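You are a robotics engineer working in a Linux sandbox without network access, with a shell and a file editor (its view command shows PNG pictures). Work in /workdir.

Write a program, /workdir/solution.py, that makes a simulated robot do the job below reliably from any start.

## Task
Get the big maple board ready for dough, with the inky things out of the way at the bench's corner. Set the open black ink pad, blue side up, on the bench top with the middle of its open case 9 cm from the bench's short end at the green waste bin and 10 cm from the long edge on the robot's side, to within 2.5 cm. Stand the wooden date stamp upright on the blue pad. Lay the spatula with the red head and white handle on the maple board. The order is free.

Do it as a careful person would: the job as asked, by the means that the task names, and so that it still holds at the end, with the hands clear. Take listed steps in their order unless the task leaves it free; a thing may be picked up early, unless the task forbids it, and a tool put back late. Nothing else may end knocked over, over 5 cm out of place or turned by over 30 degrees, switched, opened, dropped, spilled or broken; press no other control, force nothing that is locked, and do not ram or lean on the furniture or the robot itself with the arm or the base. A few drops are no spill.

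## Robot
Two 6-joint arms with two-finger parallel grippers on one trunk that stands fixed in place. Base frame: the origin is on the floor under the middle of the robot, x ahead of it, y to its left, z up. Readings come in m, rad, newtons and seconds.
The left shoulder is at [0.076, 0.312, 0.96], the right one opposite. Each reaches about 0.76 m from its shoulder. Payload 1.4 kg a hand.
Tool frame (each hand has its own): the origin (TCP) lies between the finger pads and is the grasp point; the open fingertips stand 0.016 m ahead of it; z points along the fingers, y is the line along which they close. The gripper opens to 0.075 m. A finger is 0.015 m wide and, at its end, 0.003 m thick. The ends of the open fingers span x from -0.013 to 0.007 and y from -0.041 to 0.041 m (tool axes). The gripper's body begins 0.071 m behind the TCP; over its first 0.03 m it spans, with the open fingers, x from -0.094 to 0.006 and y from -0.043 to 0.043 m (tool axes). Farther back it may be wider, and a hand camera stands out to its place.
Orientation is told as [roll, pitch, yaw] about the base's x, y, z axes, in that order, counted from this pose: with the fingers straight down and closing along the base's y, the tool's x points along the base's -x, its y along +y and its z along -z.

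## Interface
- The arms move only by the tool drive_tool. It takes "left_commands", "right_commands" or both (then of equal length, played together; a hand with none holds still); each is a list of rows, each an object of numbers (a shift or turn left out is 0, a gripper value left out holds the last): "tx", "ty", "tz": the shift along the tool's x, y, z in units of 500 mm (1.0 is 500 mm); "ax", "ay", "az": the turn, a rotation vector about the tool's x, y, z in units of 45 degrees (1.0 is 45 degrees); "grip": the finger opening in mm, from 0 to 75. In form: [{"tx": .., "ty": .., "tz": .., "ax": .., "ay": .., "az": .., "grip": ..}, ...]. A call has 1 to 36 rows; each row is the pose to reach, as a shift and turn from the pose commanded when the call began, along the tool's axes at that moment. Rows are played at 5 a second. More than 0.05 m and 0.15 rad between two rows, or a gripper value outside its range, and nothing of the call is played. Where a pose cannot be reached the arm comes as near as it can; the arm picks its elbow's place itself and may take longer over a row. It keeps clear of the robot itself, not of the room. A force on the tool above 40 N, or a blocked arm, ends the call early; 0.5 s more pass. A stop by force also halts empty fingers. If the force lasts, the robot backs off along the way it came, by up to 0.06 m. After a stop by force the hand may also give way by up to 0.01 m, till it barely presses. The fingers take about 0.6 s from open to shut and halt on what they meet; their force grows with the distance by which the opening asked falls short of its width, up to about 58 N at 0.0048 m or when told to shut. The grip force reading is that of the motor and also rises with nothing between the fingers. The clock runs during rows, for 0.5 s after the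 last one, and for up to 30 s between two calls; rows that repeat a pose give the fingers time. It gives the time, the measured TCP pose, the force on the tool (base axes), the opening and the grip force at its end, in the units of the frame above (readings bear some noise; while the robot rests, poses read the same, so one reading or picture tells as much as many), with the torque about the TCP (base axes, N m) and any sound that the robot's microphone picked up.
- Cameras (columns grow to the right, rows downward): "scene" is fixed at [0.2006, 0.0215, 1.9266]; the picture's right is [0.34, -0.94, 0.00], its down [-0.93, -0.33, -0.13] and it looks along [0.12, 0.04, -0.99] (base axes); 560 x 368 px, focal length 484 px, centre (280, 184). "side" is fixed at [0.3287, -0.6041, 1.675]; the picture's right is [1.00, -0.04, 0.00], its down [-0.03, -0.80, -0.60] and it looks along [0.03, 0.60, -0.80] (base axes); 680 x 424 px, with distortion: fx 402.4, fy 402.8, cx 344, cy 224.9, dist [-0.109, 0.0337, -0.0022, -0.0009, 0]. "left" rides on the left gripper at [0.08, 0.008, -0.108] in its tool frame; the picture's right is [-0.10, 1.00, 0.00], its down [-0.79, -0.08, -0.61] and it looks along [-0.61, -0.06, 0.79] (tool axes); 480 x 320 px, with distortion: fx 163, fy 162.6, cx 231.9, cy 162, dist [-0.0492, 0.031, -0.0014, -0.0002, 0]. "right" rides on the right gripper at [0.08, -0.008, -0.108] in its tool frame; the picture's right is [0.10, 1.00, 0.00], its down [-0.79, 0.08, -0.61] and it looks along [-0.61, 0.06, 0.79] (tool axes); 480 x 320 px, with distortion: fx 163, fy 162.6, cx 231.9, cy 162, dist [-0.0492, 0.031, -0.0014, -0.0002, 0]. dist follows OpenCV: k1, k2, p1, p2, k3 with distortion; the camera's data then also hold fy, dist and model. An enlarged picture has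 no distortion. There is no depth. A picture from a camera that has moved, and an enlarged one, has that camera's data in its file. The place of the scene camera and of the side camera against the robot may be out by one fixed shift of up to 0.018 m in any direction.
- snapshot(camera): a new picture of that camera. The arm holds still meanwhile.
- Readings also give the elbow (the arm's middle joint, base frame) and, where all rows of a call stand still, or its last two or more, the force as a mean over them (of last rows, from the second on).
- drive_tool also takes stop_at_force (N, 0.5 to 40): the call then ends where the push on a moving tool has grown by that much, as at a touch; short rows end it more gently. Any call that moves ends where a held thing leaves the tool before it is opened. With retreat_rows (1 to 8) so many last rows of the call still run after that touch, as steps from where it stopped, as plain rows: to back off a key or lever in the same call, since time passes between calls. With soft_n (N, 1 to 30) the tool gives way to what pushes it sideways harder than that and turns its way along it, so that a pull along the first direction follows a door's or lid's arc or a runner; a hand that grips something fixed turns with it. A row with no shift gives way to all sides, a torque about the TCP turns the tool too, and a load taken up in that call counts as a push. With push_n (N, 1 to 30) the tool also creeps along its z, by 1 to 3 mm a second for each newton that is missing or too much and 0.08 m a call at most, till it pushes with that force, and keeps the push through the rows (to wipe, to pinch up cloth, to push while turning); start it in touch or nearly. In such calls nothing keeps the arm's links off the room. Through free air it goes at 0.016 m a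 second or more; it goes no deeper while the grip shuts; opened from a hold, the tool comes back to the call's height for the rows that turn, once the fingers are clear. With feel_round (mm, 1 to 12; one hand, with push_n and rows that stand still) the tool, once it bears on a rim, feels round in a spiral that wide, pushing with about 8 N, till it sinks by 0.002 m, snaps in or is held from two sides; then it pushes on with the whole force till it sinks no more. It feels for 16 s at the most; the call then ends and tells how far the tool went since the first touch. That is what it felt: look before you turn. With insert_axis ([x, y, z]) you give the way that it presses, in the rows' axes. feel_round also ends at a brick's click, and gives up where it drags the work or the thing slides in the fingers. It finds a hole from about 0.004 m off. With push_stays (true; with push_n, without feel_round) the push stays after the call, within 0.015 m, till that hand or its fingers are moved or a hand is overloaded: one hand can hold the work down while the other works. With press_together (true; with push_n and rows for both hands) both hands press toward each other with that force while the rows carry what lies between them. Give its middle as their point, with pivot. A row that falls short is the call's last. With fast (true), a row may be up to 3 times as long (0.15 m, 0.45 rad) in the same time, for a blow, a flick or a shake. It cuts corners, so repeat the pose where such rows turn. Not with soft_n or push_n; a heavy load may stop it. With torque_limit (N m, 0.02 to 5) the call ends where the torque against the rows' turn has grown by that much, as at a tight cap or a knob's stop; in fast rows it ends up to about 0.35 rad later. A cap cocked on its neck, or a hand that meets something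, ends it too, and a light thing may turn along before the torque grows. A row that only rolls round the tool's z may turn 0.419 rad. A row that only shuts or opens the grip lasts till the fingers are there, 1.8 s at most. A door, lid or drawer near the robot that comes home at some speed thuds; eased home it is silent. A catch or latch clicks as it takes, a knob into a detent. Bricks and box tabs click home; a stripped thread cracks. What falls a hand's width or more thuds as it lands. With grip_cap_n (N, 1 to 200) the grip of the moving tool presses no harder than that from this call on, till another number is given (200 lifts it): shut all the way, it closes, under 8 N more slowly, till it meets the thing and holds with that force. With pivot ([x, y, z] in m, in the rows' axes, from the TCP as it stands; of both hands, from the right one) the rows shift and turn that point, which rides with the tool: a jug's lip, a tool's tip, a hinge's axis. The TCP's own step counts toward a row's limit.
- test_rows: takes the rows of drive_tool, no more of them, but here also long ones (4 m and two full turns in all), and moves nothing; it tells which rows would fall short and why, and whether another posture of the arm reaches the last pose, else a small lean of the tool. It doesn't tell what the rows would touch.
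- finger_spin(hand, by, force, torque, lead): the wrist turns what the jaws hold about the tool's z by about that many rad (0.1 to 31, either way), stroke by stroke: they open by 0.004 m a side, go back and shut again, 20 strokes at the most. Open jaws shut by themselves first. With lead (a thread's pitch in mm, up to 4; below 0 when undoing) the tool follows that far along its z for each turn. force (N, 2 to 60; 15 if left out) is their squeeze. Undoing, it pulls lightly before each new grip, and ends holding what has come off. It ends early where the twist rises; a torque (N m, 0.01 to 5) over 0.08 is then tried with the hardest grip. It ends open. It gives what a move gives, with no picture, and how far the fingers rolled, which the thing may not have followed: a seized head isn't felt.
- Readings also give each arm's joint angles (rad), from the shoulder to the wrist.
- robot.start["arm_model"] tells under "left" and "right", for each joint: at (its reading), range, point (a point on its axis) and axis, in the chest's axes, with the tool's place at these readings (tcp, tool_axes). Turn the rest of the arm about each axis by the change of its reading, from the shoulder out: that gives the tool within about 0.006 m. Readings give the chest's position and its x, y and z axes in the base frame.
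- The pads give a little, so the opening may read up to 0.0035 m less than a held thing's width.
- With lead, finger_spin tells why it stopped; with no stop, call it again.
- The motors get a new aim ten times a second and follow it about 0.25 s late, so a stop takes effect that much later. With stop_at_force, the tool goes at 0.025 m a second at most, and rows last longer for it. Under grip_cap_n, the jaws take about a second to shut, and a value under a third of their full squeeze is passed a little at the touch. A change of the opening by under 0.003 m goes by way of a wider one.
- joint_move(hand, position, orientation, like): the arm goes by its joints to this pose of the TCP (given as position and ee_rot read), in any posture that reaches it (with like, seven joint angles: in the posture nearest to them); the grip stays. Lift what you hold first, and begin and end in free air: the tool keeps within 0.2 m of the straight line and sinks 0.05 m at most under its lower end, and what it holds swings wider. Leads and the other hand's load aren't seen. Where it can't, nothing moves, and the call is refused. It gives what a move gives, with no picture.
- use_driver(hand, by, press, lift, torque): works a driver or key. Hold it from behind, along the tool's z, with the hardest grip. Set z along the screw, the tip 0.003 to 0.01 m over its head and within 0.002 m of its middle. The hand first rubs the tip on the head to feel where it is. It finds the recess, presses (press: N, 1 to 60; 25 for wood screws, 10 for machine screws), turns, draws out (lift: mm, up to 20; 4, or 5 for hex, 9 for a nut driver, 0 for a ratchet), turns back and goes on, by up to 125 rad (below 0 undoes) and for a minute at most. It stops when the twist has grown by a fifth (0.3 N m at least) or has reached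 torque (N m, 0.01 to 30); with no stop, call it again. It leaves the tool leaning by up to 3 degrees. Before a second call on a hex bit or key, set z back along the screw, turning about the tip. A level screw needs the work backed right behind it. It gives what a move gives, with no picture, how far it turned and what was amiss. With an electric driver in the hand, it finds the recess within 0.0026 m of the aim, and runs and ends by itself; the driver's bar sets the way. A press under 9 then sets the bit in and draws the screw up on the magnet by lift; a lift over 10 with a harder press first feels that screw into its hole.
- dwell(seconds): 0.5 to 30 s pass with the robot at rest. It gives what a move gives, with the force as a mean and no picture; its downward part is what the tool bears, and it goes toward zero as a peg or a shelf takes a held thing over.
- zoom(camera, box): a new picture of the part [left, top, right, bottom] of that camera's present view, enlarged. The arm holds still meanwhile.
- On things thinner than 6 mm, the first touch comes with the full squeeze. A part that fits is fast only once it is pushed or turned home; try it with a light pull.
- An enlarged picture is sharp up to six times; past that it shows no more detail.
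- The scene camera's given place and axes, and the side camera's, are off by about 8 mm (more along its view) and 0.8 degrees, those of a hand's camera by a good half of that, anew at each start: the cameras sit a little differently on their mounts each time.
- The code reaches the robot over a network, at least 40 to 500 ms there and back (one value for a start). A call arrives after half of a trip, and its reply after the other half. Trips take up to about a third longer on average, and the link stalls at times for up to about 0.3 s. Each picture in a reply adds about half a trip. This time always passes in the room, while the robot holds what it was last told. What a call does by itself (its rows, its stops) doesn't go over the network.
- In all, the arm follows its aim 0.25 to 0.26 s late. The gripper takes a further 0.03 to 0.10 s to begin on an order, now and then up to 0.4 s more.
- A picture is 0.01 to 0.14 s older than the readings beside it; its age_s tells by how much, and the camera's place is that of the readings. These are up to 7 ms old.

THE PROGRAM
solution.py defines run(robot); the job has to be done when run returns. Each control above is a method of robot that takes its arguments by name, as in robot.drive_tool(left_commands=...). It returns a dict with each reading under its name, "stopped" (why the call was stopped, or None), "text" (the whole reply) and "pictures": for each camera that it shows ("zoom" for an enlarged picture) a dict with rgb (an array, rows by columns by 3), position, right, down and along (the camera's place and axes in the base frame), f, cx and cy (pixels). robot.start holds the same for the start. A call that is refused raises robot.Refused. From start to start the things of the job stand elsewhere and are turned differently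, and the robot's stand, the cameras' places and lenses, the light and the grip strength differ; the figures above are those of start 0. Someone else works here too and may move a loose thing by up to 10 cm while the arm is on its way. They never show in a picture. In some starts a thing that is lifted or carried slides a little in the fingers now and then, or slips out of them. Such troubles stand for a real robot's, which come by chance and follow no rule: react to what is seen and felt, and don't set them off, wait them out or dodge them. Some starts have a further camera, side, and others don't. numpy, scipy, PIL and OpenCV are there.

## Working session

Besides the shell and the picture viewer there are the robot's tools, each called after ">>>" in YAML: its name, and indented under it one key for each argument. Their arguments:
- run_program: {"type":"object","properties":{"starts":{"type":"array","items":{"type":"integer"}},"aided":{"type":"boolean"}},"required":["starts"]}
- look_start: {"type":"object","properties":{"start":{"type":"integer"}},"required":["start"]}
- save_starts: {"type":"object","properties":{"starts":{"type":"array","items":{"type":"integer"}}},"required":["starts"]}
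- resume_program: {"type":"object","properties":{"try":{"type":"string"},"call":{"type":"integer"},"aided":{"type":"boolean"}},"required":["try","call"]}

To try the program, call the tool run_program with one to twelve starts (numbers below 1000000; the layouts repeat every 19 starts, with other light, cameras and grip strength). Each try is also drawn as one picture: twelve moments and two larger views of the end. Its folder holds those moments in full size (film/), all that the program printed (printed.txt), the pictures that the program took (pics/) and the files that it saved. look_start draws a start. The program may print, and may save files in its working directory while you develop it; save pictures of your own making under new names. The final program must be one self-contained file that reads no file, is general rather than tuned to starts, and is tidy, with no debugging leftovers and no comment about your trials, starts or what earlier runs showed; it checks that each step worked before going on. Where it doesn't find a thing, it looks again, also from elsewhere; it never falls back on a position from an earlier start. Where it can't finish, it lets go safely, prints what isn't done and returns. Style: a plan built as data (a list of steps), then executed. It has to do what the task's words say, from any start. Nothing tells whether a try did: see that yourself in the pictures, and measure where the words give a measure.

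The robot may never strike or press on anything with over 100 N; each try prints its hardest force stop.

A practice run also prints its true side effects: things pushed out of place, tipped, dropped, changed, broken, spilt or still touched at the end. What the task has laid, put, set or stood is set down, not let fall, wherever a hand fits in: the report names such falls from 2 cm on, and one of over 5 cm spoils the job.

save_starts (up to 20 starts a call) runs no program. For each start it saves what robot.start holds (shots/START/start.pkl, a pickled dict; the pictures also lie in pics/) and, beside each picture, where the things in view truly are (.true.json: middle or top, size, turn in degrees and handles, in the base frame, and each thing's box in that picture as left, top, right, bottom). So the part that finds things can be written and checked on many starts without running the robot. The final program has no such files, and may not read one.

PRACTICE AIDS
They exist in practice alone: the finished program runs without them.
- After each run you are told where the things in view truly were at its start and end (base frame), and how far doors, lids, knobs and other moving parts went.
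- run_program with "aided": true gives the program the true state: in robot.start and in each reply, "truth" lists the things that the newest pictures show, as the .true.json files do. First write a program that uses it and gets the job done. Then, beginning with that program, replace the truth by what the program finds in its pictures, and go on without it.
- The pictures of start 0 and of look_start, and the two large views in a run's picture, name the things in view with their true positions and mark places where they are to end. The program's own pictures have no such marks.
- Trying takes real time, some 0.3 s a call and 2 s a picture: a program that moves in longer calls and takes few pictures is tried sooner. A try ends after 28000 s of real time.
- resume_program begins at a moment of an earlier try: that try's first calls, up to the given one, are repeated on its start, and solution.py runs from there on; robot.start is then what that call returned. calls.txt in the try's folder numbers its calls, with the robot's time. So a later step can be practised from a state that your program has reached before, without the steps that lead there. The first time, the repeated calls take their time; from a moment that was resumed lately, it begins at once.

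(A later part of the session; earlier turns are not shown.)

```bash
cd /workdir && ls -la . src w runs | head -120 && cat src/a_geometry.py
```

```text
.:
total 40
drwxr-xr-x  8 agent agent 4096 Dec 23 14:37 .
drwxr-xr-x 22 root  root  4096 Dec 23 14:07 ..
drwxr-xr-x  2 agent agent 4096 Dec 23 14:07 pics
drwxr-xr-x 21 agent agent 4096 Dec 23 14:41 runs
drwxr-xr-x 62 agent agent 4096 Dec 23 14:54 shots
-rw-r--r--  1 agent agent 6972 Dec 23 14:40 solution.py
drwxr-xr-x  2 agent agent 4096 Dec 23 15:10 src
drwxr-xr-x  3 agent agent 4096 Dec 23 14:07 start0
drwxr-xr-x  2 agent agent 4096 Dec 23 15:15 w

runs:
total 84
drwxr-xr-x 21 agent agent 4096 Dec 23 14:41 .
drwxr-xr-x  8 agent agent 4096 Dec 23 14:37 ..
drwxr-xr-x  4 agent agent 4096 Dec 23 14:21 002_start0
drwxr-xr-x  4 agent agent 4096 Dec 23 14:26 003_start0
drwxr-xr-x  4 agent agent 4096 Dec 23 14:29 004_start0
drwxr-xr-x  4 agent agent 4096 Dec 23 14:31 005_start0
drwxr-xr-x  4 agent agent 4096 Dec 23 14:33 006_start0
drwxr-xr-x  4 agent agent 4096 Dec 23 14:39 007_start5
drwxr-xr-x  4 agent agent 4096 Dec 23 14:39 007_start7
drwxr-xr-x  4 agent agent 4096 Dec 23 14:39 007_start9
drwxr-xr-x  4 agent agent 4096 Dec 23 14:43 008_start11
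drwxr-xr-x  4 agent agent 4096 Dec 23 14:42 008_start12
drwxr-xr-x  4 agent agent 4096 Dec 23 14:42 008_start13
drwxr-xr-x  4 agent agent 4096 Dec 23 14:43 008_start17
drwxr-xr-x  4 agent agent 4096 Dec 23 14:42 008_start21
drwxr-xr-x  4 agent agent 4096 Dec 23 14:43 008_start22
drwxr-xr-x  4 agent agent 4096 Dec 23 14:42 008_start25
drwxr-xr-x  4 agent agent 4096 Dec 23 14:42 008_start27
drwxr-xr-x  4 agent agent 4096 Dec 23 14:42 008_start33
drwxr-xr-x  4 agent agent 4096 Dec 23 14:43 008_start35
drwxr-xr-x  4 agent agent 4096 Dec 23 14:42 008_start38

src:
total 32
drwxr-xr-x 2 agent agent  4096 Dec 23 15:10 .
drwxr-xr-x 8 agent agent  4096 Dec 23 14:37 ..
-rw-r--r-- 1 agent agent  3166 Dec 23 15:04 a_geometry.py
-rw-r--r-- 1 agent agent 11731 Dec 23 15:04 b_vision.py
-rw-r--r-- 1 agent agent  5880 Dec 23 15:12 c_finders.py

w:
total 57584
drwxr-xr-x 2 agent agent     4096 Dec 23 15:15 .
drwxr-xr-x 8 agent agent     4096 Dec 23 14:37 ..
-rw-r--r-- 1 agent agent   415428 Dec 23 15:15 a.png
-rw-r--r-- 1 agent agent  1214050 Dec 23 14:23 b.png
-rw-r--r-- 1 agent agent     1338 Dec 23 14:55 data.py
-rw-r--r-- 1 agent agent      820 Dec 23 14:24 e1.py
-rw-r--r-- 1 agent agent     1192 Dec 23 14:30 e2.py
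-rw-r--r-- 1 agent agent     1177 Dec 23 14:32 e3.py
-rw-r--r-- 1 agent agent     4037 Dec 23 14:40 e4.py
-rw-r--r-- 1 agent agent 50321654 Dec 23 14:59 fit.pkl
-rw-r--r-- 1 agent agent      887 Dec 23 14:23 kin.py
-rw-r--r-- 1 agent agent     2935 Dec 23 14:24 lib0.py
-rw-r--r-- 1 agent agent  2062516 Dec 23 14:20 m0.png
-rw-r--r-- 1 agent agent  2103849 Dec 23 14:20 m1.png
-rw-r--r-- 1 agent agent  2062597 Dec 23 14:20 m2.png
-rw-r--r-- 1 agent agent   716864 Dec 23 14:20 m3.png
-rw-r--r-- 1 agent agent      578 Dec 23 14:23 mont.py
-rw-r--r-- 1 agent agent     1134 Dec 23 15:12 t.py
-rw-r--r-- 1 agent agent      259 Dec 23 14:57 t2.py
-rw-r--r-- 1 agent agent     1338 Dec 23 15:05 viz.py
"""Clears the maple board: ink pad to the bench's corner, stamp onto the pad, spatula onto the board.

The fixed cameras tell roughly where things are. Each grasp and set-down is then steered by the hand's
own camera, which fits the thing's known outline to the picture. The job itself is the list PLAN.
Poses are 4 x 4 matrices in the base frame; lengths are in metres and angles in radians.
"""
import itertools
from collections import namedtuple

import cv2
import numpy as np
from scipy.spatial.transform import Rotation

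DEG = np.pi / 180
UP = np.array([0.0, 0.0, 1.0])

# Sizes of the furniture and of the things.
BENCH_HEIGHT, BENCH_DEPTH, BENCH_SLAB = 0.88, 0.762, 0.045
BOARD_SIZE = np.array([0.288, 0.53, 0.03])
BOARD_TOP = BENCH_HEIGHT + BOARD_SIZE[2]
PAD_SIZE = np.array([0.144, 0.11, 0.016])
FELT_MIDDLE = np.array([0.036, 0.0, 0.014])
FELT_SIZE = np.array([0.058, 0.096])
STAMP_SIZE = np.array([0.062, 0.032, 0.078])
KNOB_MIDDLE = np.array([0.0, 0.0, 0.062])
SPATULA_SIZE = np.array([0.241, 0.036, 0.008])

# The task's measure: the pad's middle from the bench's long edge and from its short end.
PAD_GOAL = np.array([0.10, 0.09, 0.0])


class Trouble(Exception):
    """A step did not go as planned; the hands are cleared and it is looked at anew."""


# ---------------------------------------------------------------- poses

def turn(axis, angle):
    c, s = np.cos(angle), np.sin(angle)
    i, j = {"x": (1, 2), "y": (2, 0), "z": (0, 1)}[axis]
    matrix = np.eye(3)
    matrix[i, i], matrix[i, j], matrix[j, i], matrix[j, j] = c, -s, s, c
    return matrix


def pose(place=(0, 0, 0), axes=np.eye(3)):
    matrix = np.eye(4)
    matrix[:3, :3], matrix[:3, 3] = axes, place
    return matrix


def level(place, yaw):
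    return pose(place, turn("z", yaw))


def place_of(frame):
    return frame[:3, 3].copy()


def yaw_of(frame):
    return np.arctan2(frame[1, 0] - frame[0, 1], frame[0, 0] + frame[1, 1])


def tilt_of(frame):
    return np.arccos(np.clip(frame[2, 2], -1, 1))


def shifted(frame, shift):
    return pose(frame[:3, 3] + shift, frame[:3, :3])


def inverse(frame):
    return pose(-frame[:3, :3].T @ frame[:3, 3], frame[:3, :3].T)


def apply(frame, points):
    return np.asarray(points) @ frame[:3, :3].T + frame[:3, 3]


def difference(a, b):
    """Shift and rotation vector, in base axes, that lead from pose a to pose b."""
    return np.r_[b[:3, 3] - a[:3, 3], Rotation.from_matrix(b[:3, :3] @ a[:3, :3].T).as_rotvec()]


def moved(frame, change):
    return pose(frame[:3, 3] + change[:3], Rotation.from_rotvec(change[3:]).as_matrix() @ frame[:3, :3])


def wrap(angle, period=2 * np.pi):
    return (angle + period / 2) % period - period / 2


def norm(vector):
    return np.linalg.norm(vector, axis=-1)


def box(xs, ys, zs):
    return np.array(list(itertools.product(xs, ys, zs)), float)


def bevelled(xs, ys, zs, bevel):
    spans = np.array([xs, ys, zs], float)
    return np.vstack([box(*(spans + np.outer(1 - face, [bevel, -bevel]))) for face in np.eye(3)])


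def lathe(*rings):
    angles = np.arange(20) * np.pi / 10
    return np.array([(r * np.cos(a), r * np.sin(a), z) for z, r in rings for a in angles])
```

```bash
cd /workdir && cat src/b_vision.py src/c_finders.py
```

```text
# ---------------------------------------------------------------- pictures

def blur(image, sigma):
    return cv2.GaussianBlur(image, (0, 0), sigma)


def sample(image, pixels, outside=0):
    """The image's values at an array of (column, row) places."""
    flat = np.clip(pixels, -9999, 9999).astype(np.float32).reshape(len(pixels), -1, 2)
    values = cv2.remap(image, flat, None, cv2.INTER_LINEAR, borderValue=outside)
    return values.reshape(pixels.shape[:-1] + image.shape[2:])


class View:
    """A picture without distortion, its camera's pose and the pixels that are of no use."""

    def __init__(self, rgb, camera, focal, centre, blind):
        self.rgb, self.camera, self.focal, self.centre, self.blind = rgb, camera, focal, centre, blind
        self.eye = place_of(camera)
        red, green, blue = np.moveaxis(np.log(rgb.astype(np.float32) + 20), 2, 0)
        self.light = blur((red + green + blue) / 3, 0.8)
        self.red = blur(red - green, 1.2)
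        self.yellow = blur(green - blue, 1.2)
        self.tones = np.dstack([self.light, 2.5 * self.red, 2.5 * self.yellow])
        gx, gy = (cv2.Sobel(self.tones, -1, *order, scale=0.125) for order in ((1, 0), (0, 1)))
        xx, yy, xy = (gx * gx).sum(2), (gy * gy).sum(2), (gx * gy).sum(2)
        # Edge directions as doubled angles: nearly of length 1 on clear edges, 0 on plain areas.
        self.edges = np.dstack([xx - yy, 2 * xy]) * ((1 - blind) / (xx + yy + 0.03 ** 2))[..., None]

    @classmethod
    def of(cls, picture, shift=0.0):
        rgb, focal = np.ascontiguousarray(picture["rgb"], np.uint8), picture["f"]
        centre = np.array([picture["cx"], picture["cy"]])
        seen = np.ones(rgb.shape[:2], np.float32)
        if picture.get("dist") is not None:
            lens = np.array([[focal, 0, centre[0]], [0, picture.get("fy", focal), centre[1]], [0, 0, 1]])
            plain = np.array([[focal, 0, centre[0]], [0, focal, centre[1]], [0, 0, 1]])
            rgb, seen = (cv2.undistort(image, lens, np.array(picture["dist"], float), None, plain)
                         for image in (rgb, seen))
        axes = np.column_stack([picture["right"], picture["down"], picture["along"]])
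        camera = pose(np.asarray(picture["position"]) + shift, axes)
        return cls(rgb, camera, focal, centre, 1 - cv2.erode(seen, np.ones((5, 5)), borderValue=0))

    def shrunk(self, factor):
        if factor > 0.9:
            return self
        rgb, blind = (cv2.resize(image, None, fx=factor, fy=factor, interpolation=cv2.INTER_AREA)
                      for image in (self.rgb, self.blind))
        return View(rgb, self.camera, self.focal * factor, (self.centre + 0.5) * factor - 0.5, blind)

    def depth(self, points):
        return (points - self.eye) @ self.camera[:3, 2]

    def project(self, points):
        local = (points - self.eye) @ self.camera[:3, :3]
        return self.focal * local[..., :2] / np.maximum(local[..., 2:], 1e-4) + self.centre

    def slopes(self, points):
        """How the pixels of the points change with their places (N x 2 x 3)."""
        flat = (self.project(points) - self.centre) / self.focal
        axes = self.camera[:3, :3].T
        return (axes[:2] - flat[..., None] * axes[2]) * (self.focal / self.depth(points))[:, None, None]

    def rays(self, pixels):
        flat = (np.asarray(pixels) - self.centre) / self.focal
        return flat @ self.camera[:3, :2].T + self.camera[:3, 2]

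    def on_plane(self, pixels, height):
        rays = self.rays(pixels)
        return self.eye + rays * (height - self.eye[2]) / np.minimum(rays[..., 2:], -1e-3)

    def shows(self, points):
        return sample(self.blind, self.project(points), 1) < 0.3

    def without(self, parts, margin):
        """The same view, blind where convex parts (arrays of corners) stand in the way."""
        mask = np.zeros(self.blind.shape, np.uint8)
        for part in parts:
            hull = cv2.convexHull(np.clip(self.project(part), -9999, 9999).astype(np.int32))
            width = 2 * margin * self.focal / max(self.depth(part).mean(), 0.05)
            cv2.fillConvexPoly(mask, hull, 1)
            cv2.polylines(mask, [hull], True, 1, int(width) + 3)
        return View(self.rgb, self.camera, self.focal, self.centre, np.maximum(self.blind, mask))


# ---------------------------------------------------------------- fitting outlines

Found = namedtuple("Found", "pose score share")


class Shape:
    """A thing as convex parts. covers[i] lists the parts that hide the outline of part i."""

    def __init__(self, parts, covers, spacing, grain):
        self.parts, self.covers, self.spacing, self.grain = parts, covers, spacing, grain
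        corners = np.vstack(parts)
        self.middle = (corners.min(0) + corners.max(0)) / 2

    def placed(self, frame):
        return [apply(frame, part) for part in self.parts]

    def outline(self, frame, view):
        """Points on the outline as the view's camera sees it, and their outward normals in the picture."""
        eye = apply(inverse(frame), view.eye)
        rims = [self.rim(part, eye) for part in self.parts]
        points, normals = [], []
        for (corners, planes), covers in zip(rims, self.covers):
            sides = np.roll(corners, -1, 0) - corners
            ends = np.cumsum(norm(sides))
            along = np.arange(self.spacing / 2, ends[-1], self.spacing)
            side = np.searchsorted(ends, along)
            dots = corners[side] + sides[side] * (1 - (ends[side] - along) / norm(sides)[side])[:, None]
            free = np.ones(len(dots), bool)
            for other in covers:
                free &= ((dots - eye) @ rims[other][1].T).max(1) > 0.0008
            points.append(dots[free])
            normals.append(planes[side][free])
        normals = np.vstack(normals) @ frame[:3, :3].T @ view.camera[:3, :2]
        return apply(frame, np.vstack(points)), normals / (norm(normals)[:, None] + 1e-9)

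    @staticmethod
    def rim(part, eye):
        """The corners of a convex part's outline and the planes from the eye through its sides."""
        axis = np.clip(eye, part.min(0), part.max(0)) - eye + 1e-6
        axis /= norm(axis)
        first = np.cross(axis, np.eye(3)[np.argmin(abs(axis))])
        rays = part - eye
        flat = rays @ np.column_stack([first, np.cross(axis, first)]) / (rays @ axis)[:, None]
        hull = rays[cv2.convexHull(flat.astype(np.float32), returnPoints=False)[:, 0]]
        planes = np.cross(np.roll(hull, -1, 0), hull)
        return hull + eye, planes / (norm(planes)[:, None] + 1e-12)


def doubled(normals):
    return np.column_stack([normals[:, 0] ** 2 - normals[:, 1] ** 2, 2 * normals[:, 0] * normals[:, 1]])


def rate(view, shape, frame):
    """How well the outline lies on edges of the picture, and which share of it can be seen."""
    points, normals = shape.outline(frame, view)
    seen = view.shows(points)
    if seen.sum() < 8:
        return Found(frame, 0.0, 0.0)
    pixels = view.project(points[seen])[:, None] + normals[seen, None] * np.array([[-1.0], [0.0], [1.0]])
    agreement = (sample(view.edges, pixels) * doubled(normals[seen])[:, None]).sum(2).max(1)
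    return Found(frame, float(agreement.mean()), float(seen.mean()))


def refine(view, shape, frame, doubt, reaches=(4, 3, 2, 1.5, 1, 1)):
    """Pulls the outline onto the nearest edges. doubt: how far each of the pose's six values may be off."""
    middle = pose(shape.middle)
    first = now = frame @ middle
    stiffness = np.diag(1 / np.square(doubt))
    grain = shape.grain * view.focal / max(view.depth(place_of(now)), 0.08)
    for reach in reaches:
        points, normals = shape.outline(now @ inverse(middle), view)
        seen = view.shows(points)
        if seen.sum() < 8:
            break
        points, normals = points[seen], normals[seen]
        span = int(np.clip(reach * grain, 2, 30)) + 1
        offsets = np.arange(-span - 1, span + 1.1, 0.5)
        pixels = view.project(points)[:, None] + normals[:, None] * offsets[:, None]
        aside = normals[:, None, ::-1] * [1.5, -1.5]
        tones = sum(sample(view.tones, pixels + k * aside) for k in (-1, 0, 1)) / 3
        strength = norm(tones[:, 4:] - tones[:, :-4]) * (sample(view.blind, pixels[:, 2:-2], 1) < 0.3)
        best = np.argmax(strength * np.exp(-(offsets[2:-2] / span) ** 2), 1)
        misses, strength = offsets[2:-2][best], strength[np.arange(len(best)), best]
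        pulls = np.einsum("ni,nij->nj", normals, view.slopes(points))
        jacobian = np.hstack([pulls, np.cross(points - place_of(now), pulls)])
        change, trust = np.zeros(6), strength ** 2 / (strength ** 2 + 0.06 ** 2) / (0.7 * span) ** 2
        for scale in (span, span / 2, span / 4, span / 4):
            weighted = jacobian.T * trust / (1 + ((misses - jacobian @ change) / scale) ** 2) ** 2
            change = np.linalg.solve(weighted @ jacobian + stiffness,
                                     weighted @ misses + stiffness @ difference(now, first))
        now = moved(now, change)
    return rate(view, shape, now @ inverse(middle))


def search(view, shape, guesses, radius, doubt, keep=6):
    """Slides the outline of each guessed pose over the picture and refines the best matches."""
    middles = np.array([apply(guess, shape.middle) for guess in guesses])
    small = view.shrunk(max(np.median(view.depth(middles)), 0.08) / (view.focal * shape.grain))
    edges = blur(small.edges, 1.3)
    steps = np.arange(-int(radius / shape.grain / 2), int(radius / shape.grain / 2) + 1)
    grid = np.stack(np.meshgrid(steps, steps), -1).reshape(-1, 2) * 2 * shape.grain
    grid, spread, matches = grid[norm(grid) <= radius], np.diag(np.square(doubt[:3])), []
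    for guess, middle in zip(guesses, middles):
        if view.depth(middle) < 0.04:
            continue
        points, normals = shape.outline(guess, small)
        slides = grid * small.focal / small.depth(middle)
        values = sample(edges, small.project(points)[:, None] + slides)
        scores = np.einsum("nsk,nk->s", values, doubled(normals)) / len(points)
        slope = small.slopes(middle[None])[0]
        shift = spread @ slope.T @ np.linalg.solve(slope @ spread @ slope.T, slides[np.argmax(scores)])
        matches.append((scores.max(), shifted(guess, shift)))
    matches.sort(key=lambda match: -match[0])
    found = [refine(view, shape, frame, doubt) for _, frame in matches[:keep]]
    return sorted(found, key=lambda one: -one.score * min(one.share + 0.4, 1))


def doubts(across, height, tilt, yaw):
    return np.array([across, across, height, tilt * DEG, tilt * DEG, yaw * DEG])


# Through a fixed camera a resting thing is level and at a known height; a hand's camera sits less surely.
RESTING = doubts(0.03, 0.0005, 0.1, 10)
LOOSE = doubts(0.02, 0.015, 5, 10)

PAD = Shape([box((-0.072, 0), (-0.055, 0.055), (0, 0.008)), box((0, 0.072), (-0.055, 0.055), (0, 0.016)),
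             box((0.007, 0.065), (-0.048, 0.048), (0.0135, 0.014))], [[1], [0], []], 0.006, 0.0018)
STAMP = Shape([bevelled((-0.031, 0.031), (-0.015, 0.015), (0.0022, 0.0182), 0.002),
               lathe((0.0182, 0.009), (0.0363, 0.0069)),
               lathe((0.0363, 0.0069), (0.055, 0.0144), (0.06, 0.0159), (0.065, 0.0157), (0.07, 0.014),
                     (0.074, 0.0102), (0.078, 0.0005))], [[1, 2], [2], [1]], 0.003, 0.0012)
SPATULA = Shape([np.vstack([box((0.051, 0.101), (-0.018, 0.018), (0, 0.008)), box([0.1205], [0], (0, 0.008))]),
                 box((-0.1205, 0.051), (-0.008, 0.008), (0, 0.008))], [[], [0]], 0.005, 0.0015)
BOARD = Shape([box((-0.144, 0.144), (-0.265, 0.265), (-0.001, 0))], [[]], 0.012, 0.003)
BENCH = Shape([box((0, BENCH_DEPTH), (0, 1.2), (-BENCH_SLAB, 0))], [[]], 0.012, 0.003)


# ---------------------------------------------------------------- finding things in one view

NOTHING = Found(np.eye(4), 0.0, 0.0)


def best_of(found):
    return max(found, key=lambda one: one.score * min(one.share + 0.4, 1), default=NOTHING)


def blobs(view, mask, height, least_area):
    """Middles of the largest patches of a mask, taken to lie at that height within the arms' range."""
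    count, labels, stats, _ = cv2.connectedComponentsWithStats((mask & (view.blind < 0.3)).astype(np.uint8))
    middles = []
    for label in 1 + np.argsort(-stats[1:count, cv2.CC_STAT_AREA])[:8]:
        points = view.on_plane(np.argwhere(labels == label)[:, ::-1], height)
        area = cv2.contourArea(cv2.convexHull(points[:, :2].astype(np.float32)))
        if area > least_area and norm(points.mean(0)[:2]) < 1.0:
            middles.append(points.mean(0))
    return middles[:3]


def is_blue(view):
    return view.yellow < -0.2


def is_red(view):
    return (view.red > 0.3) & (view.red - view.yellow > 0.35)


def find_by_colour(view, shape, mask, spot, support, doubt, step):
    """Finds a flat thing by its coloured spot; support tells the height of the surface at a place."""
    found = []
    for rough in blobs(view, mask, BOARD_TOP, 0.0005):
        guesses = []
        for yaw in np.arange(0, 360, step) * DEG:
            offset = turn("z", yaw) @ spot
            place = view.on_plane(view.project(rough), support(rough - offset) + spot[2])
            guesses.append(level(place - offset, yaw))
        for one in search(view, shape, guesses, 0.02, doubt):
            patch = apply(one.pose, spot + box((-0.012, 0, 0.012), (-0.01, 0, 0.01), [0]))
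            if sample(mask.astype(np.float32), view.project(patch)).mean() > 0.3:
                found.append(one)
    return best_of(found)


def find_pad(view, support, doubt=RESTING):
    return find_by_colour(view, PAD, is_blue(view), FELT_MIDDLE, support, doubt, 10)


def find_spatula(view, support, doubt=RESTING):
    return find_by_colour(view, SPATULA, is_red(view), np.array([0.081, 0, 0.008]), support, doubt, 3)


def ground_plan(view, frame, half, cell):
    """A square of the frame's plane as seen from above: its points, their tones and where they are seen."""
    steps = np.arange(-half, half, cell)
    points = apply(frame, np.stack(np.meshgrid(steps, steps, [0.0], indexing="ij"), -1)[:, :, 0])
    return points, sample(view.tones, view.project(points)), view.shows(points)


def window_mean(image, rows, columns):
    """For each cell, the image's mean over a window given by its offsets (from, to) from that cell."""
    pad = int(np.abs([rows, columns]).max()) + 1
    sums = cv2.integral(np.pad(image.astype(np.float64), pad))
    height, width = image.shape

    def corner(row, column):
        return sums[pad + row:pad + row + height, pad + column:pad + column + width]

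    total = corner(rows[1], columns[1]) - corner(rows[0], columns[1]) - corner(rows[1], columns[0])
    return (total + corner(rows[0], columns[0])) / (np.ptp(rows) * np.ptp(columns))


def woodiness(tones, seen, likely):
    """1 on what is at least as warm in colour as the wood in the likely area, 0 on floor and robot."""
    redness = tones[..., 1] / 2.5
    wood = np.percentile(redness[seen & likely], 65) if (seen & likely).any() else 0.1
    return np.clip((redness - wood + 0.085) / 0.03, 0, 1)


def find_board(view, near):
    """The board is the rectangle of its size that has four edges, and wood within and around it."""
    cell, found = 0.002, []
    deep, wide = np.round(BOARD_SIZE[:2] / 2 / cell).astype(int)
    for yaw in np.arange(-10, 10.1) * DEG:
        points, tones, seen = ground_plan(view, level([near[0], near[1], BOARD_TOP], yaw), 0.62, cell)
        wood = woodiness(tones, seen, norm(points[..., :2] - near[:2]) < 0.15)
        seen = cv2.erode(seen.astype(np.uint8), np.ones((5, 5)))
        off_bench = seen * (1 - wood)
        score = 0.0
        for axis, along, reach in ((0, (-wide, wide), deep), (1, (-deep, deep), wide)):
            across, crosswise = (np.square(np.gradient(tones, axis=k)).sum(2) for k in (axis, 1 - axis))
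            edge = cv2.dilate((across - crosswise) / (across + crosswise + 0.04 ** 2), np.ones((3, 1)[::1 - 2 * axis]))
            edge = np.where(seen, edge, 0.2)
            for sign in (-1, 1):
                line = ((sign * reach, sign * reach + 1), along)[::1 - 2 * axis]
                beyond = (sorted((sign * (reach + 4), sign * (reach + 9))), along)[::1 - 2 * axis]
                clear = 1 - window_mean(off_bench, *beyond) ** 2
                score = score + np.sqrt(np.clip(window_mean(edge, *line) * clear, 0, 1)) / 4
        score *= 1 - window_mean(off_bench, (-deep, deep), (-wide, wide)) ** 2
        best = np.unravel_index(np.argmax(score), score.shape)
        found.append(Found(level(points[best], yaw), float(score[best]), 1.0))
    return best_of(found)


def find_corner(view, near):
    """The bench's near right corner: wood lies ahead and to the left of it, and ends at two straight edges."""
    cell, found = 0.003, []
    for yaw in np.arange(-10, 10.1, 2) * DEG:
        points, tones, seen = ground_plan(view, level([near[0], near[1], BENCH_HEIGHT], yaw), 0.4, cell)
        wood = woodiness(tones, seen, norm(points[..., :2] - near[:2] - 0.14) < 0.1)
        steps = []
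        for order in (1, -1):
            bands = [((0, 8), (0, 60))[::order], ((-8, 0), (0, 60))[::order]]
            inner, outer = (window_mean((wood - 0.5) * seen, *band) / (window_mean(seen, *band) + 0.1)
                            for band in bands)
            steps.append(np.clip(inner - outer, 0, 1))
        score = np.sqrt(steps[0] * steps[1])
        best = np.unravel_index(np.argmax(score), score.shape)
        found.append(Found(level(points[best], yaw), float(score[best]), 1.0))
    return best_of(found)
```

```bash
cd /workdir && cat w/lib0.py w/e4.py w/data.py w/viz.py w/t.py w/mont.py
```

```text
import numpy as np, cv2
from scipy.spatial.transform import Rotation as Rot
np.set_printoptions(precision=4,suppress=True,linewidth=160)
DOWN=np.diag([-1.,1.,-1.])
def rot(axis,a): return Rot.from_euler(axis,a).as_matrix()
def ori(yaw,lean,spin=0.): return rot('z',yaw)@rot('y',-lean)@rot('z',spin)@DOWN
def ik(hand,p,R):
    s=1 if hand=='right' else -1
    W=p-0.044*R[:,0]-0.1663*R[:,2]-np.array([0.06,-0.3*s,0.96])
    q1=np.arctan2(W[1],W[0]); A=rot('z',-q1); W=A@W; Q=A@R
    z=Q[:,2]; pit=np.arctan2(-z[2],z[0]); side=np.arcsin(np.clip(z[1],-1,1))
    r=W[0]-0.02-0.074*np.cos(pit); h=W[2]+0.074*np.sin(pit)
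    L1=.264;L2=np.hypot(.245,.06);d=np.hypot(r,h)
    c=(d*d-L1*L1-L2*L2)/(2*L1*L2)
    if abs(c)>1: return None
    e=np.arccos(c); q2=np.arctan2(r,h)-np.arctan2(L2*np.sin(e),L1+L2*c)
    q3=e+np.arctan2(.06,.245); q4=pit-q2-q3+np.pi/2
    B=(rot('y',pit)@rot('z',side)).T@Q
    q6=np.arctan2(B[2,1],B[1,1])
    return np.array([s*q1,q2,0,q3,q4,np.pi/2-s*side,s*q6]),d
class Arm:
    def __init__(s,robot,hand):
        s.r=robot;s.h=hand;s.take(robot.start); s.cp=s.p.copy(); s.cR=s.R.copy()
    def take(s,d):
        h=s.h;s.d=d;s.p=np.array(d[h+'_position']);s.R=Rot.from_euler('xyz',d[h+'_ee_rot']).as_matrix()@DOWN
        s.gap=d[h+'_finger_gap'];s.F=np.array(d[h+'_contact_force']);s.gf=d[h+'_gripper_force']
    def go(s,p,R=None,grip=None,step=0.03,hold=0,tag='',**kw):
        R=s.cR if R is None else R
        p=np.array(p,float)
        dp=s.cR.T@(p-s.cp);rv=Rot.from_matrix(s.cR.T@R).as_rotvec()
        n=int(max(1,np.ceil(np.linalg.norm(dp)/step),np.ceil(np.linalg.norm(rv)/0.12)))
        rows=[]
        for k in list(range(1,n+1))+[n]*hold:
            v=np.r_[dp*k/n/0.5,rv*k/n/(np.pi/4)]
            row=dict(zip(['tx','ty','tz','ax','ay','az'],map(float,v)))
            if grip is not None: row['grip']=grip
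            rows.append(row)
        d=s.r.drive_tool(**{s.h+'_commands':rows},**kw)
        s.take(d);s.cp=p;s.cR=R
        print(tag,'t',d['t'],'cmd',p,'err',(s.p-p)*1000,'rot',np.degrees(Rot.from_matrix(s.R@R.T).as_rotvec()).round(1),'F',s.F,'gap',s.gap,s.gf,'stop',d['stopped'],list(d['pictures']))
        if d['stopped']: print(d['text']); s.cp=s.p.copy()
        return d
def proj(c,P):
    P=np.atleast_2d(P)-c['position'];x=P@c['right']/(P@c['along']);y=P@c['down']/(P@c['along'])
    if 'dist' in c:
        k1,k2,p1,p2,k3=c['dist'];r2=x*x+y*y;g=1+k1*r2+k2*r2*r2
        x,y=x*g+2*p1*x*y+p2*(r2+2*x*x),y*g+p1*(r2+2*y*y)+2*p2*x*y
    return np.c_[c['f']*x+c['cx'],c.get('fy',c['f'])*y+c['cy']]
def zoomat(robot,cam,P,half):
    c=robot.start['pictures'][cam];u,v=proj(c,P)[0];h=half*c['f']/np.linalg.norm(np.array(P)-c['position'])
    H,W=c['rgb'].shape[:2]
    return robot.zoom(camera=cam,box=[int(max(0,u-h*1.5)),int(max(0,v-h)),int(min(W,u+h*1.5)),int(min(H,v+h))])
def truth(d,name,key='centre'):
    for t in d['truth']:
        if t['name']==name and key in t: return t
import pickle
def fkq(hand,q):
    s=1 if hand=='right' else -1
    q1,q2,_,q3,q4,q5,q6=q; q1*=s;q6*=s;side=(np.pi/2-q5)*s
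    pit=q2+q3+q4-np.pi/2;e=q2+q3-np.arctan2(.06,.245);L2=np.hypot(.245,.06)
    r=.02+.264*np.sin(q2)+L2*np.sin(e)+.074*np.cos(pit);h=.264*np.cos(q2)+L2*np.cos(e)-.074*np.sin(pit)
    R=rot('z',q1)@rot('y',pit)@rot('z',side)@rot('x',q6)@np.array([[0,0,1],[0,1,0],[-1,0,0.]])
    return np.array([.06,-.3*s,.96])+rot('z',q1)@[r,0,h]+.044*R[:,0]+.1663*R[:,2],R
def travel(a,p,R,grip=75):
    q0=ik(a.h,a.cp,a.cR)[0];q1=ik(a.h,np.array(p),R)[0]
    n=int(min(34,max(3,np.abs(q1-q0).sum()/.13,np.linalg.norm(p-a.cp)/.03)));rows=[]
    for k in list(range(1,n+1))+[n]:
        P,Q=fkq(a.h,q0+(q1-q0)*k/n)
        v=np.r_[a.cR.T@(P-a.cp)/.5,Rot.from_matrix(a.cR.T@Q).as_rotvec()/(np.pi/4),grip]
        rows.append(dict(zip(['tx','ty','tz','ax','ay','az','grip'],map(float,v))))
    d=a.r.drive_tool(**{a.h+'_commands':rows});a.take(d);a.cp=P;a.cR=Q
    print(a.h,P,(a.p-P)*1000,d['stopped'])
def az(h,p): return np.arctan2(p[1]-(.3 if h=='left' else -.3),p[0]-.06)
def least(h,p,yaw,l0):
    for l in range(l0,76,2):
        R=ori(yaw,np.radians(l));k=ik(h,np.array(p),R)
        if k and k[1]<.503 and abs(k[0][4])<1.48 and abs(k[0][6])<2: return R
def run(robot):
    D=[];TR={}
    def keep(tag,d,a=None):
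        for t in d['truth']:
            if 'centre' in t: TR[t['name']]=t
            elif t['name']=='maple board': TR['top']=t
        D.append(dict(tag=tag,pic=list(d['pictures'].values())[0],truth=dict(TR),hand=a and (a.h,a.p,a.R,a.gap)))
    def hand(tag,a,z=True):
        keep(tag,robot.snapshot(camera=a.h),a)
        if z: keep(tag+'_z',robot.zoom(camera=a.h,box=[112,40,352,200]),a)
    keep('start',robot.start)
    A={h:Arm(robot,h) for h in('left','right')}
    def park(a):
        s=1 if a.h=='left' else -1
        travel(a,np.array([.13,s*.56,1.04]),ori(s*np.radians(112),np.radians(15)))
    for h,a in A.items():
        p=np.r_[a.cp[:2],max(a.cp[2],.93)];a.go(p)
        p=np.r_[a.cp[0]-.05,a.cp[1],1.04];travel(a,p,ori(az(h,p),np.radians(20)))
        park(a);keep('tips',robot.zoom(camera=h,box=[157,100,307,200]),a)
    keep('scene',robot.snapshot(camera='scene'))
    if 'side' in robot.start['pictures']: keep('side',robot.snapshot(camera='side'))
    B=np.array(TR['maple bench']['centre']);goal=np.array([B[0]-.381+.1,B[1]-1.37+.09,.88])
    C=lambda n:np.array(TR[n]['centre'])
    for n,half in (('ink pad',.12),('date stamp',.09),('red spatula',.16)):
        keep('scene_'+n,zoomat(robot,'scene',C(n),half))
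    keep('scene_board',zoomat(robot,'scene',TR['top']['top'],.25))
    def to(a,p,yaw,l0,grip=75):
        R=least(a.h,p,yaw,l0)
        if R is None: print('no reach',p);return False
        travel(a,np.array(p),R,grip);return True
    a=A['right']
    to(a,goal+[0,0,.14],0,20);hand('goal_hi',a,False)
    to(a,goal+[0,0,.06],0,10);hand('goal',a,False);keep('tips2',robot.zoom(camera='right',box=[157,100,307,200]),a)
    to(a,goal+[0,0,.16],0,20)
    p=C('ink pad')+[-.08,-.04,.125];to(a,p,az('right',p)/2,25);hand('pad_hi',a)
    s=1 if C('date stamp')[1]<C('ink pad')[1]-.08 else -1
    p=C('ink pad')+[-.03,s*.054,.12];to(a,p,0,20,30)
    p=C('ink pad')+[-.03,s*.054,.05];to(a,p,0,20,30);hand('pad',a)
    p=C('ink pad')+[-.05,s*.054,.125];to(a,p,0,25)
    K=C('date stamp');h=min(A,key=lambda h:abs(K[1]-(.3 if h=='left' else -.3))+(.08 if h=='left' else 0))
    if h=='left':
        park(a);a=A[h];to(a,[.3,.25,1.06],-.2,30)
    for tag,back,z in (('stamp_hi',.10,1.04),('stamp',.055,.995),(None,.12,1.05)):
        K=C('date stamp');y=az(h,K);p=np.r_[K[:2]-back*np.array([np.cos(y),np.sin(y)]),z]
        if to(a,p,y,45) and tag: hand(tag,a)
    if h=='right': park(a)
    a=A['left'];to(a,[.3,.25,1.06],-.2,30)
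    for tag,z in (('spat_hi',1.03),('spat',.945),(None,1.03)):
        p=np.r_[C('red spatula')[:2]-[.05*(z>1),0],z]
        if to(a,p,-np.pi/2 if z<1 else -.9,0,40) and tag: hand(tag,a)
    pickle.dump(D,open('data.pkl','wb'))
    print(' '*3000)
import pickle,glob,json,numpy as np,cv2
from PIL import Image
np.set_printoptions(precision=4,suppress=True,linewidth=170)
def sets():
    for f in sorted(glob.glob('/workdir/runs/00[78]*/data.pkl')):
        D={}
        for e in pickle.load(open(f,'rb')):
            t=e['tag']
            if t=='tips': t+='_'+e['hand'][0]
            D[t]=e
        yield int(f.split('start')[1].split('/')[0]),D
def shots():
    for s in sorted(int(f.split('/')[-1]) for f in glob.glob('/workdir/shots/*')):
        d=pickle.load(open(f'/workdir/shots/{s}/start.pkl','rb'));T={}
        for c in d['pictures']:
            for t in json.load(open(f'/workdir/shots/{s}/pics/000_{c}.true.json'))['things']:
                if 'centre' in t: T[t['name']]=t
                elif t['name']=='maple board': T['top']=t
        yield s,d,T
def grid(ims,cols,out='/workdir/w/a.png',labels=None):
    h=max(i.shape[0] for i in ims);w=max(i.shape[1] for i in ims)
    W=np.zeros((h*((len(ims)+cols-1)//cols),w*cols,3),np.uint8)
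    for k,i in enumerate(ims):
        if i.ndim==2: i=np.dstack([np.clip(i*255.,0,255).astype(np.uint8)]*3)
        i=np.ascontiguousarray(i).copy()
        if labels: cv2.putText(i,str(labels[k]),(2,12),0,.45,(255,0,255),1)
        W[k//cols*h:k//cols*h+i.shape[0],k%cols*w:k%cols*w+i.shape[1]]=i
    Image.fromarray(W).save(out)
from data import *
import glob as _g,os,time
if os.path.exists('/workdir/w/a.png'): os.remove('/workdir/w/a.png')
for _f in sorted(_g.glob('/workdir/src/*.py')): exec(compile(open(_f).read(),_f,'exec'))
def draw(view,items,P=None,half=None,n=200):
    if P is None: M=np.array([[1.,0,0],[0,1,0]]);sz=view.rgb.shape[1::-1]; 
    else:
        u,v=view.project(np.array(P));h=half*view.focal/view.depth(np.array(P));M=np.array([[2*h/n,0,u-h],[0,2*h/n,v-h]]);sz=(n,n)
    if P is None and half: M[:,:2]/=half;sz=(int(sz[0]*half),int(sz[1]*half))
    im=cv2.warpAffine((view.rgb*(1-.4*view.blind[...,None])+view.blind[...,None]*[0,50,0]).astype(np.uint8),M,sz,flags=cv2.INTER_LINEAR|cv2.WARP_INVERSE_MAP)
    for shape,T in items:
        for q in (view.project(shape.outline(T,view)[0])-M[:,2])/M[0,0]:
            if abs(q).max()<3000: cv2.circle(im,(int(round(q[0])),int(round(q[1]))),1 if P is None else 0,(0,255,0),-1)
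    return im
def tp(T,name):
    if name=='maple board': return level(np.array(T['top']['top'])+[.02,-.03,0],0)
    t=T[name];c=np.array(t['centre']);y=t['yaw']*DEG
    if name=='maple bench': return level([c[0]-.381,c[1]-1.37,.88],0)
    if name=='maple board': return level([c[0],c[1],.91],y-np.pi/2)
    return level([c[0],c[1],t['foot_top_z'][0]],{'ink pad':y-np.pi/2,'date stamp':y,'red spatula':y+np.pi}[name])
from viz import *
ims=[];L=[];st=[]
V=[(s,View.of(d['pictures']['scene']),T) for s,d,T in shots()]+[(s+1000,View.of(D['scene']['pic']),D['scene']['truth']) for s,D in sets()]
for s,v,T in V:
    t0=time.time();b=find_board(v,place_of(find_pad(v,lambda p:BOARD_TOP).pose));t1=time.time()
    sup=lambda p:BOARD_TOP if (abs(apply(inverse(b.pose),p)[:2])<BOARD_SIZE[:2]/2).all() else BENCH_HEIGHT
    p=find_pad(v,sup);sp=find_spatula(v,sup);t2=time.time()
    e=difference(tp(T,'ink pad'),p.pose);eb=difference(tp(T,'maple board'),b.pose);es=difference(tp(T,'red spatula'),sp.pose)
    st.append([s,p.score,norm(e[:2])*1000,e[5]/DEG,b.score,b.share,norm((eb-e)[:2])*1000,sp.score,sp.share,norm((es-e)[:2])*1000,es[5]/DEG,t1-t0,t2-t1])
    if st[-1][6]>15 or (st[-1][9]>15 and s>1000) or abs(st[-1][3])>4:
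        print(np.round(st[-1],2).tolist());ims.append(draw(v,[(BOARD,b.pose),(PAD,p.pose)]+[(SPATULA,sp.pose)]*(sp.score>0),half=.6));L.append(s)
st=np.array(st);print(np.percentile(st,[0,10,50,90,100],axis=0).round(2));print([(int(r[0]),round(r[7],2),int(r[9])) for r in st.tolist() if r[9]>15])
if ims: grid(ims[:12],4,labels=L)
import sys
from PIL import Image, ImageDraw
out=sys.argv[1]; cols=int(sys.argv[2]); fs=sys.argv[3:]
sc=1.0
if fs[0].startswith('x'): sc=float(fs[0][1:]); fs=fs[1:]
ims=[Image.open(f).convert('RGB') for f in fs]
ims=[i.resize((int(i.width*sc),int(i.height*sc)),Image.LANCZOS) for i in ims]
w=max(i.width for i in ims);h=max(i.height for i in ims)
W=Image.new('RGB',(w*cols,h*((len(ims)+cols-1)//cols)))
for k,i in enumerate(ims):
    ImageDraw.Draw(i).text((3,3),fs[k].replace('runs/','').replace('pics/',''),fill=(255,255,0))
    W.paste(i,((k%cols)*w,(k//cols)*h))
W.save(out)
```

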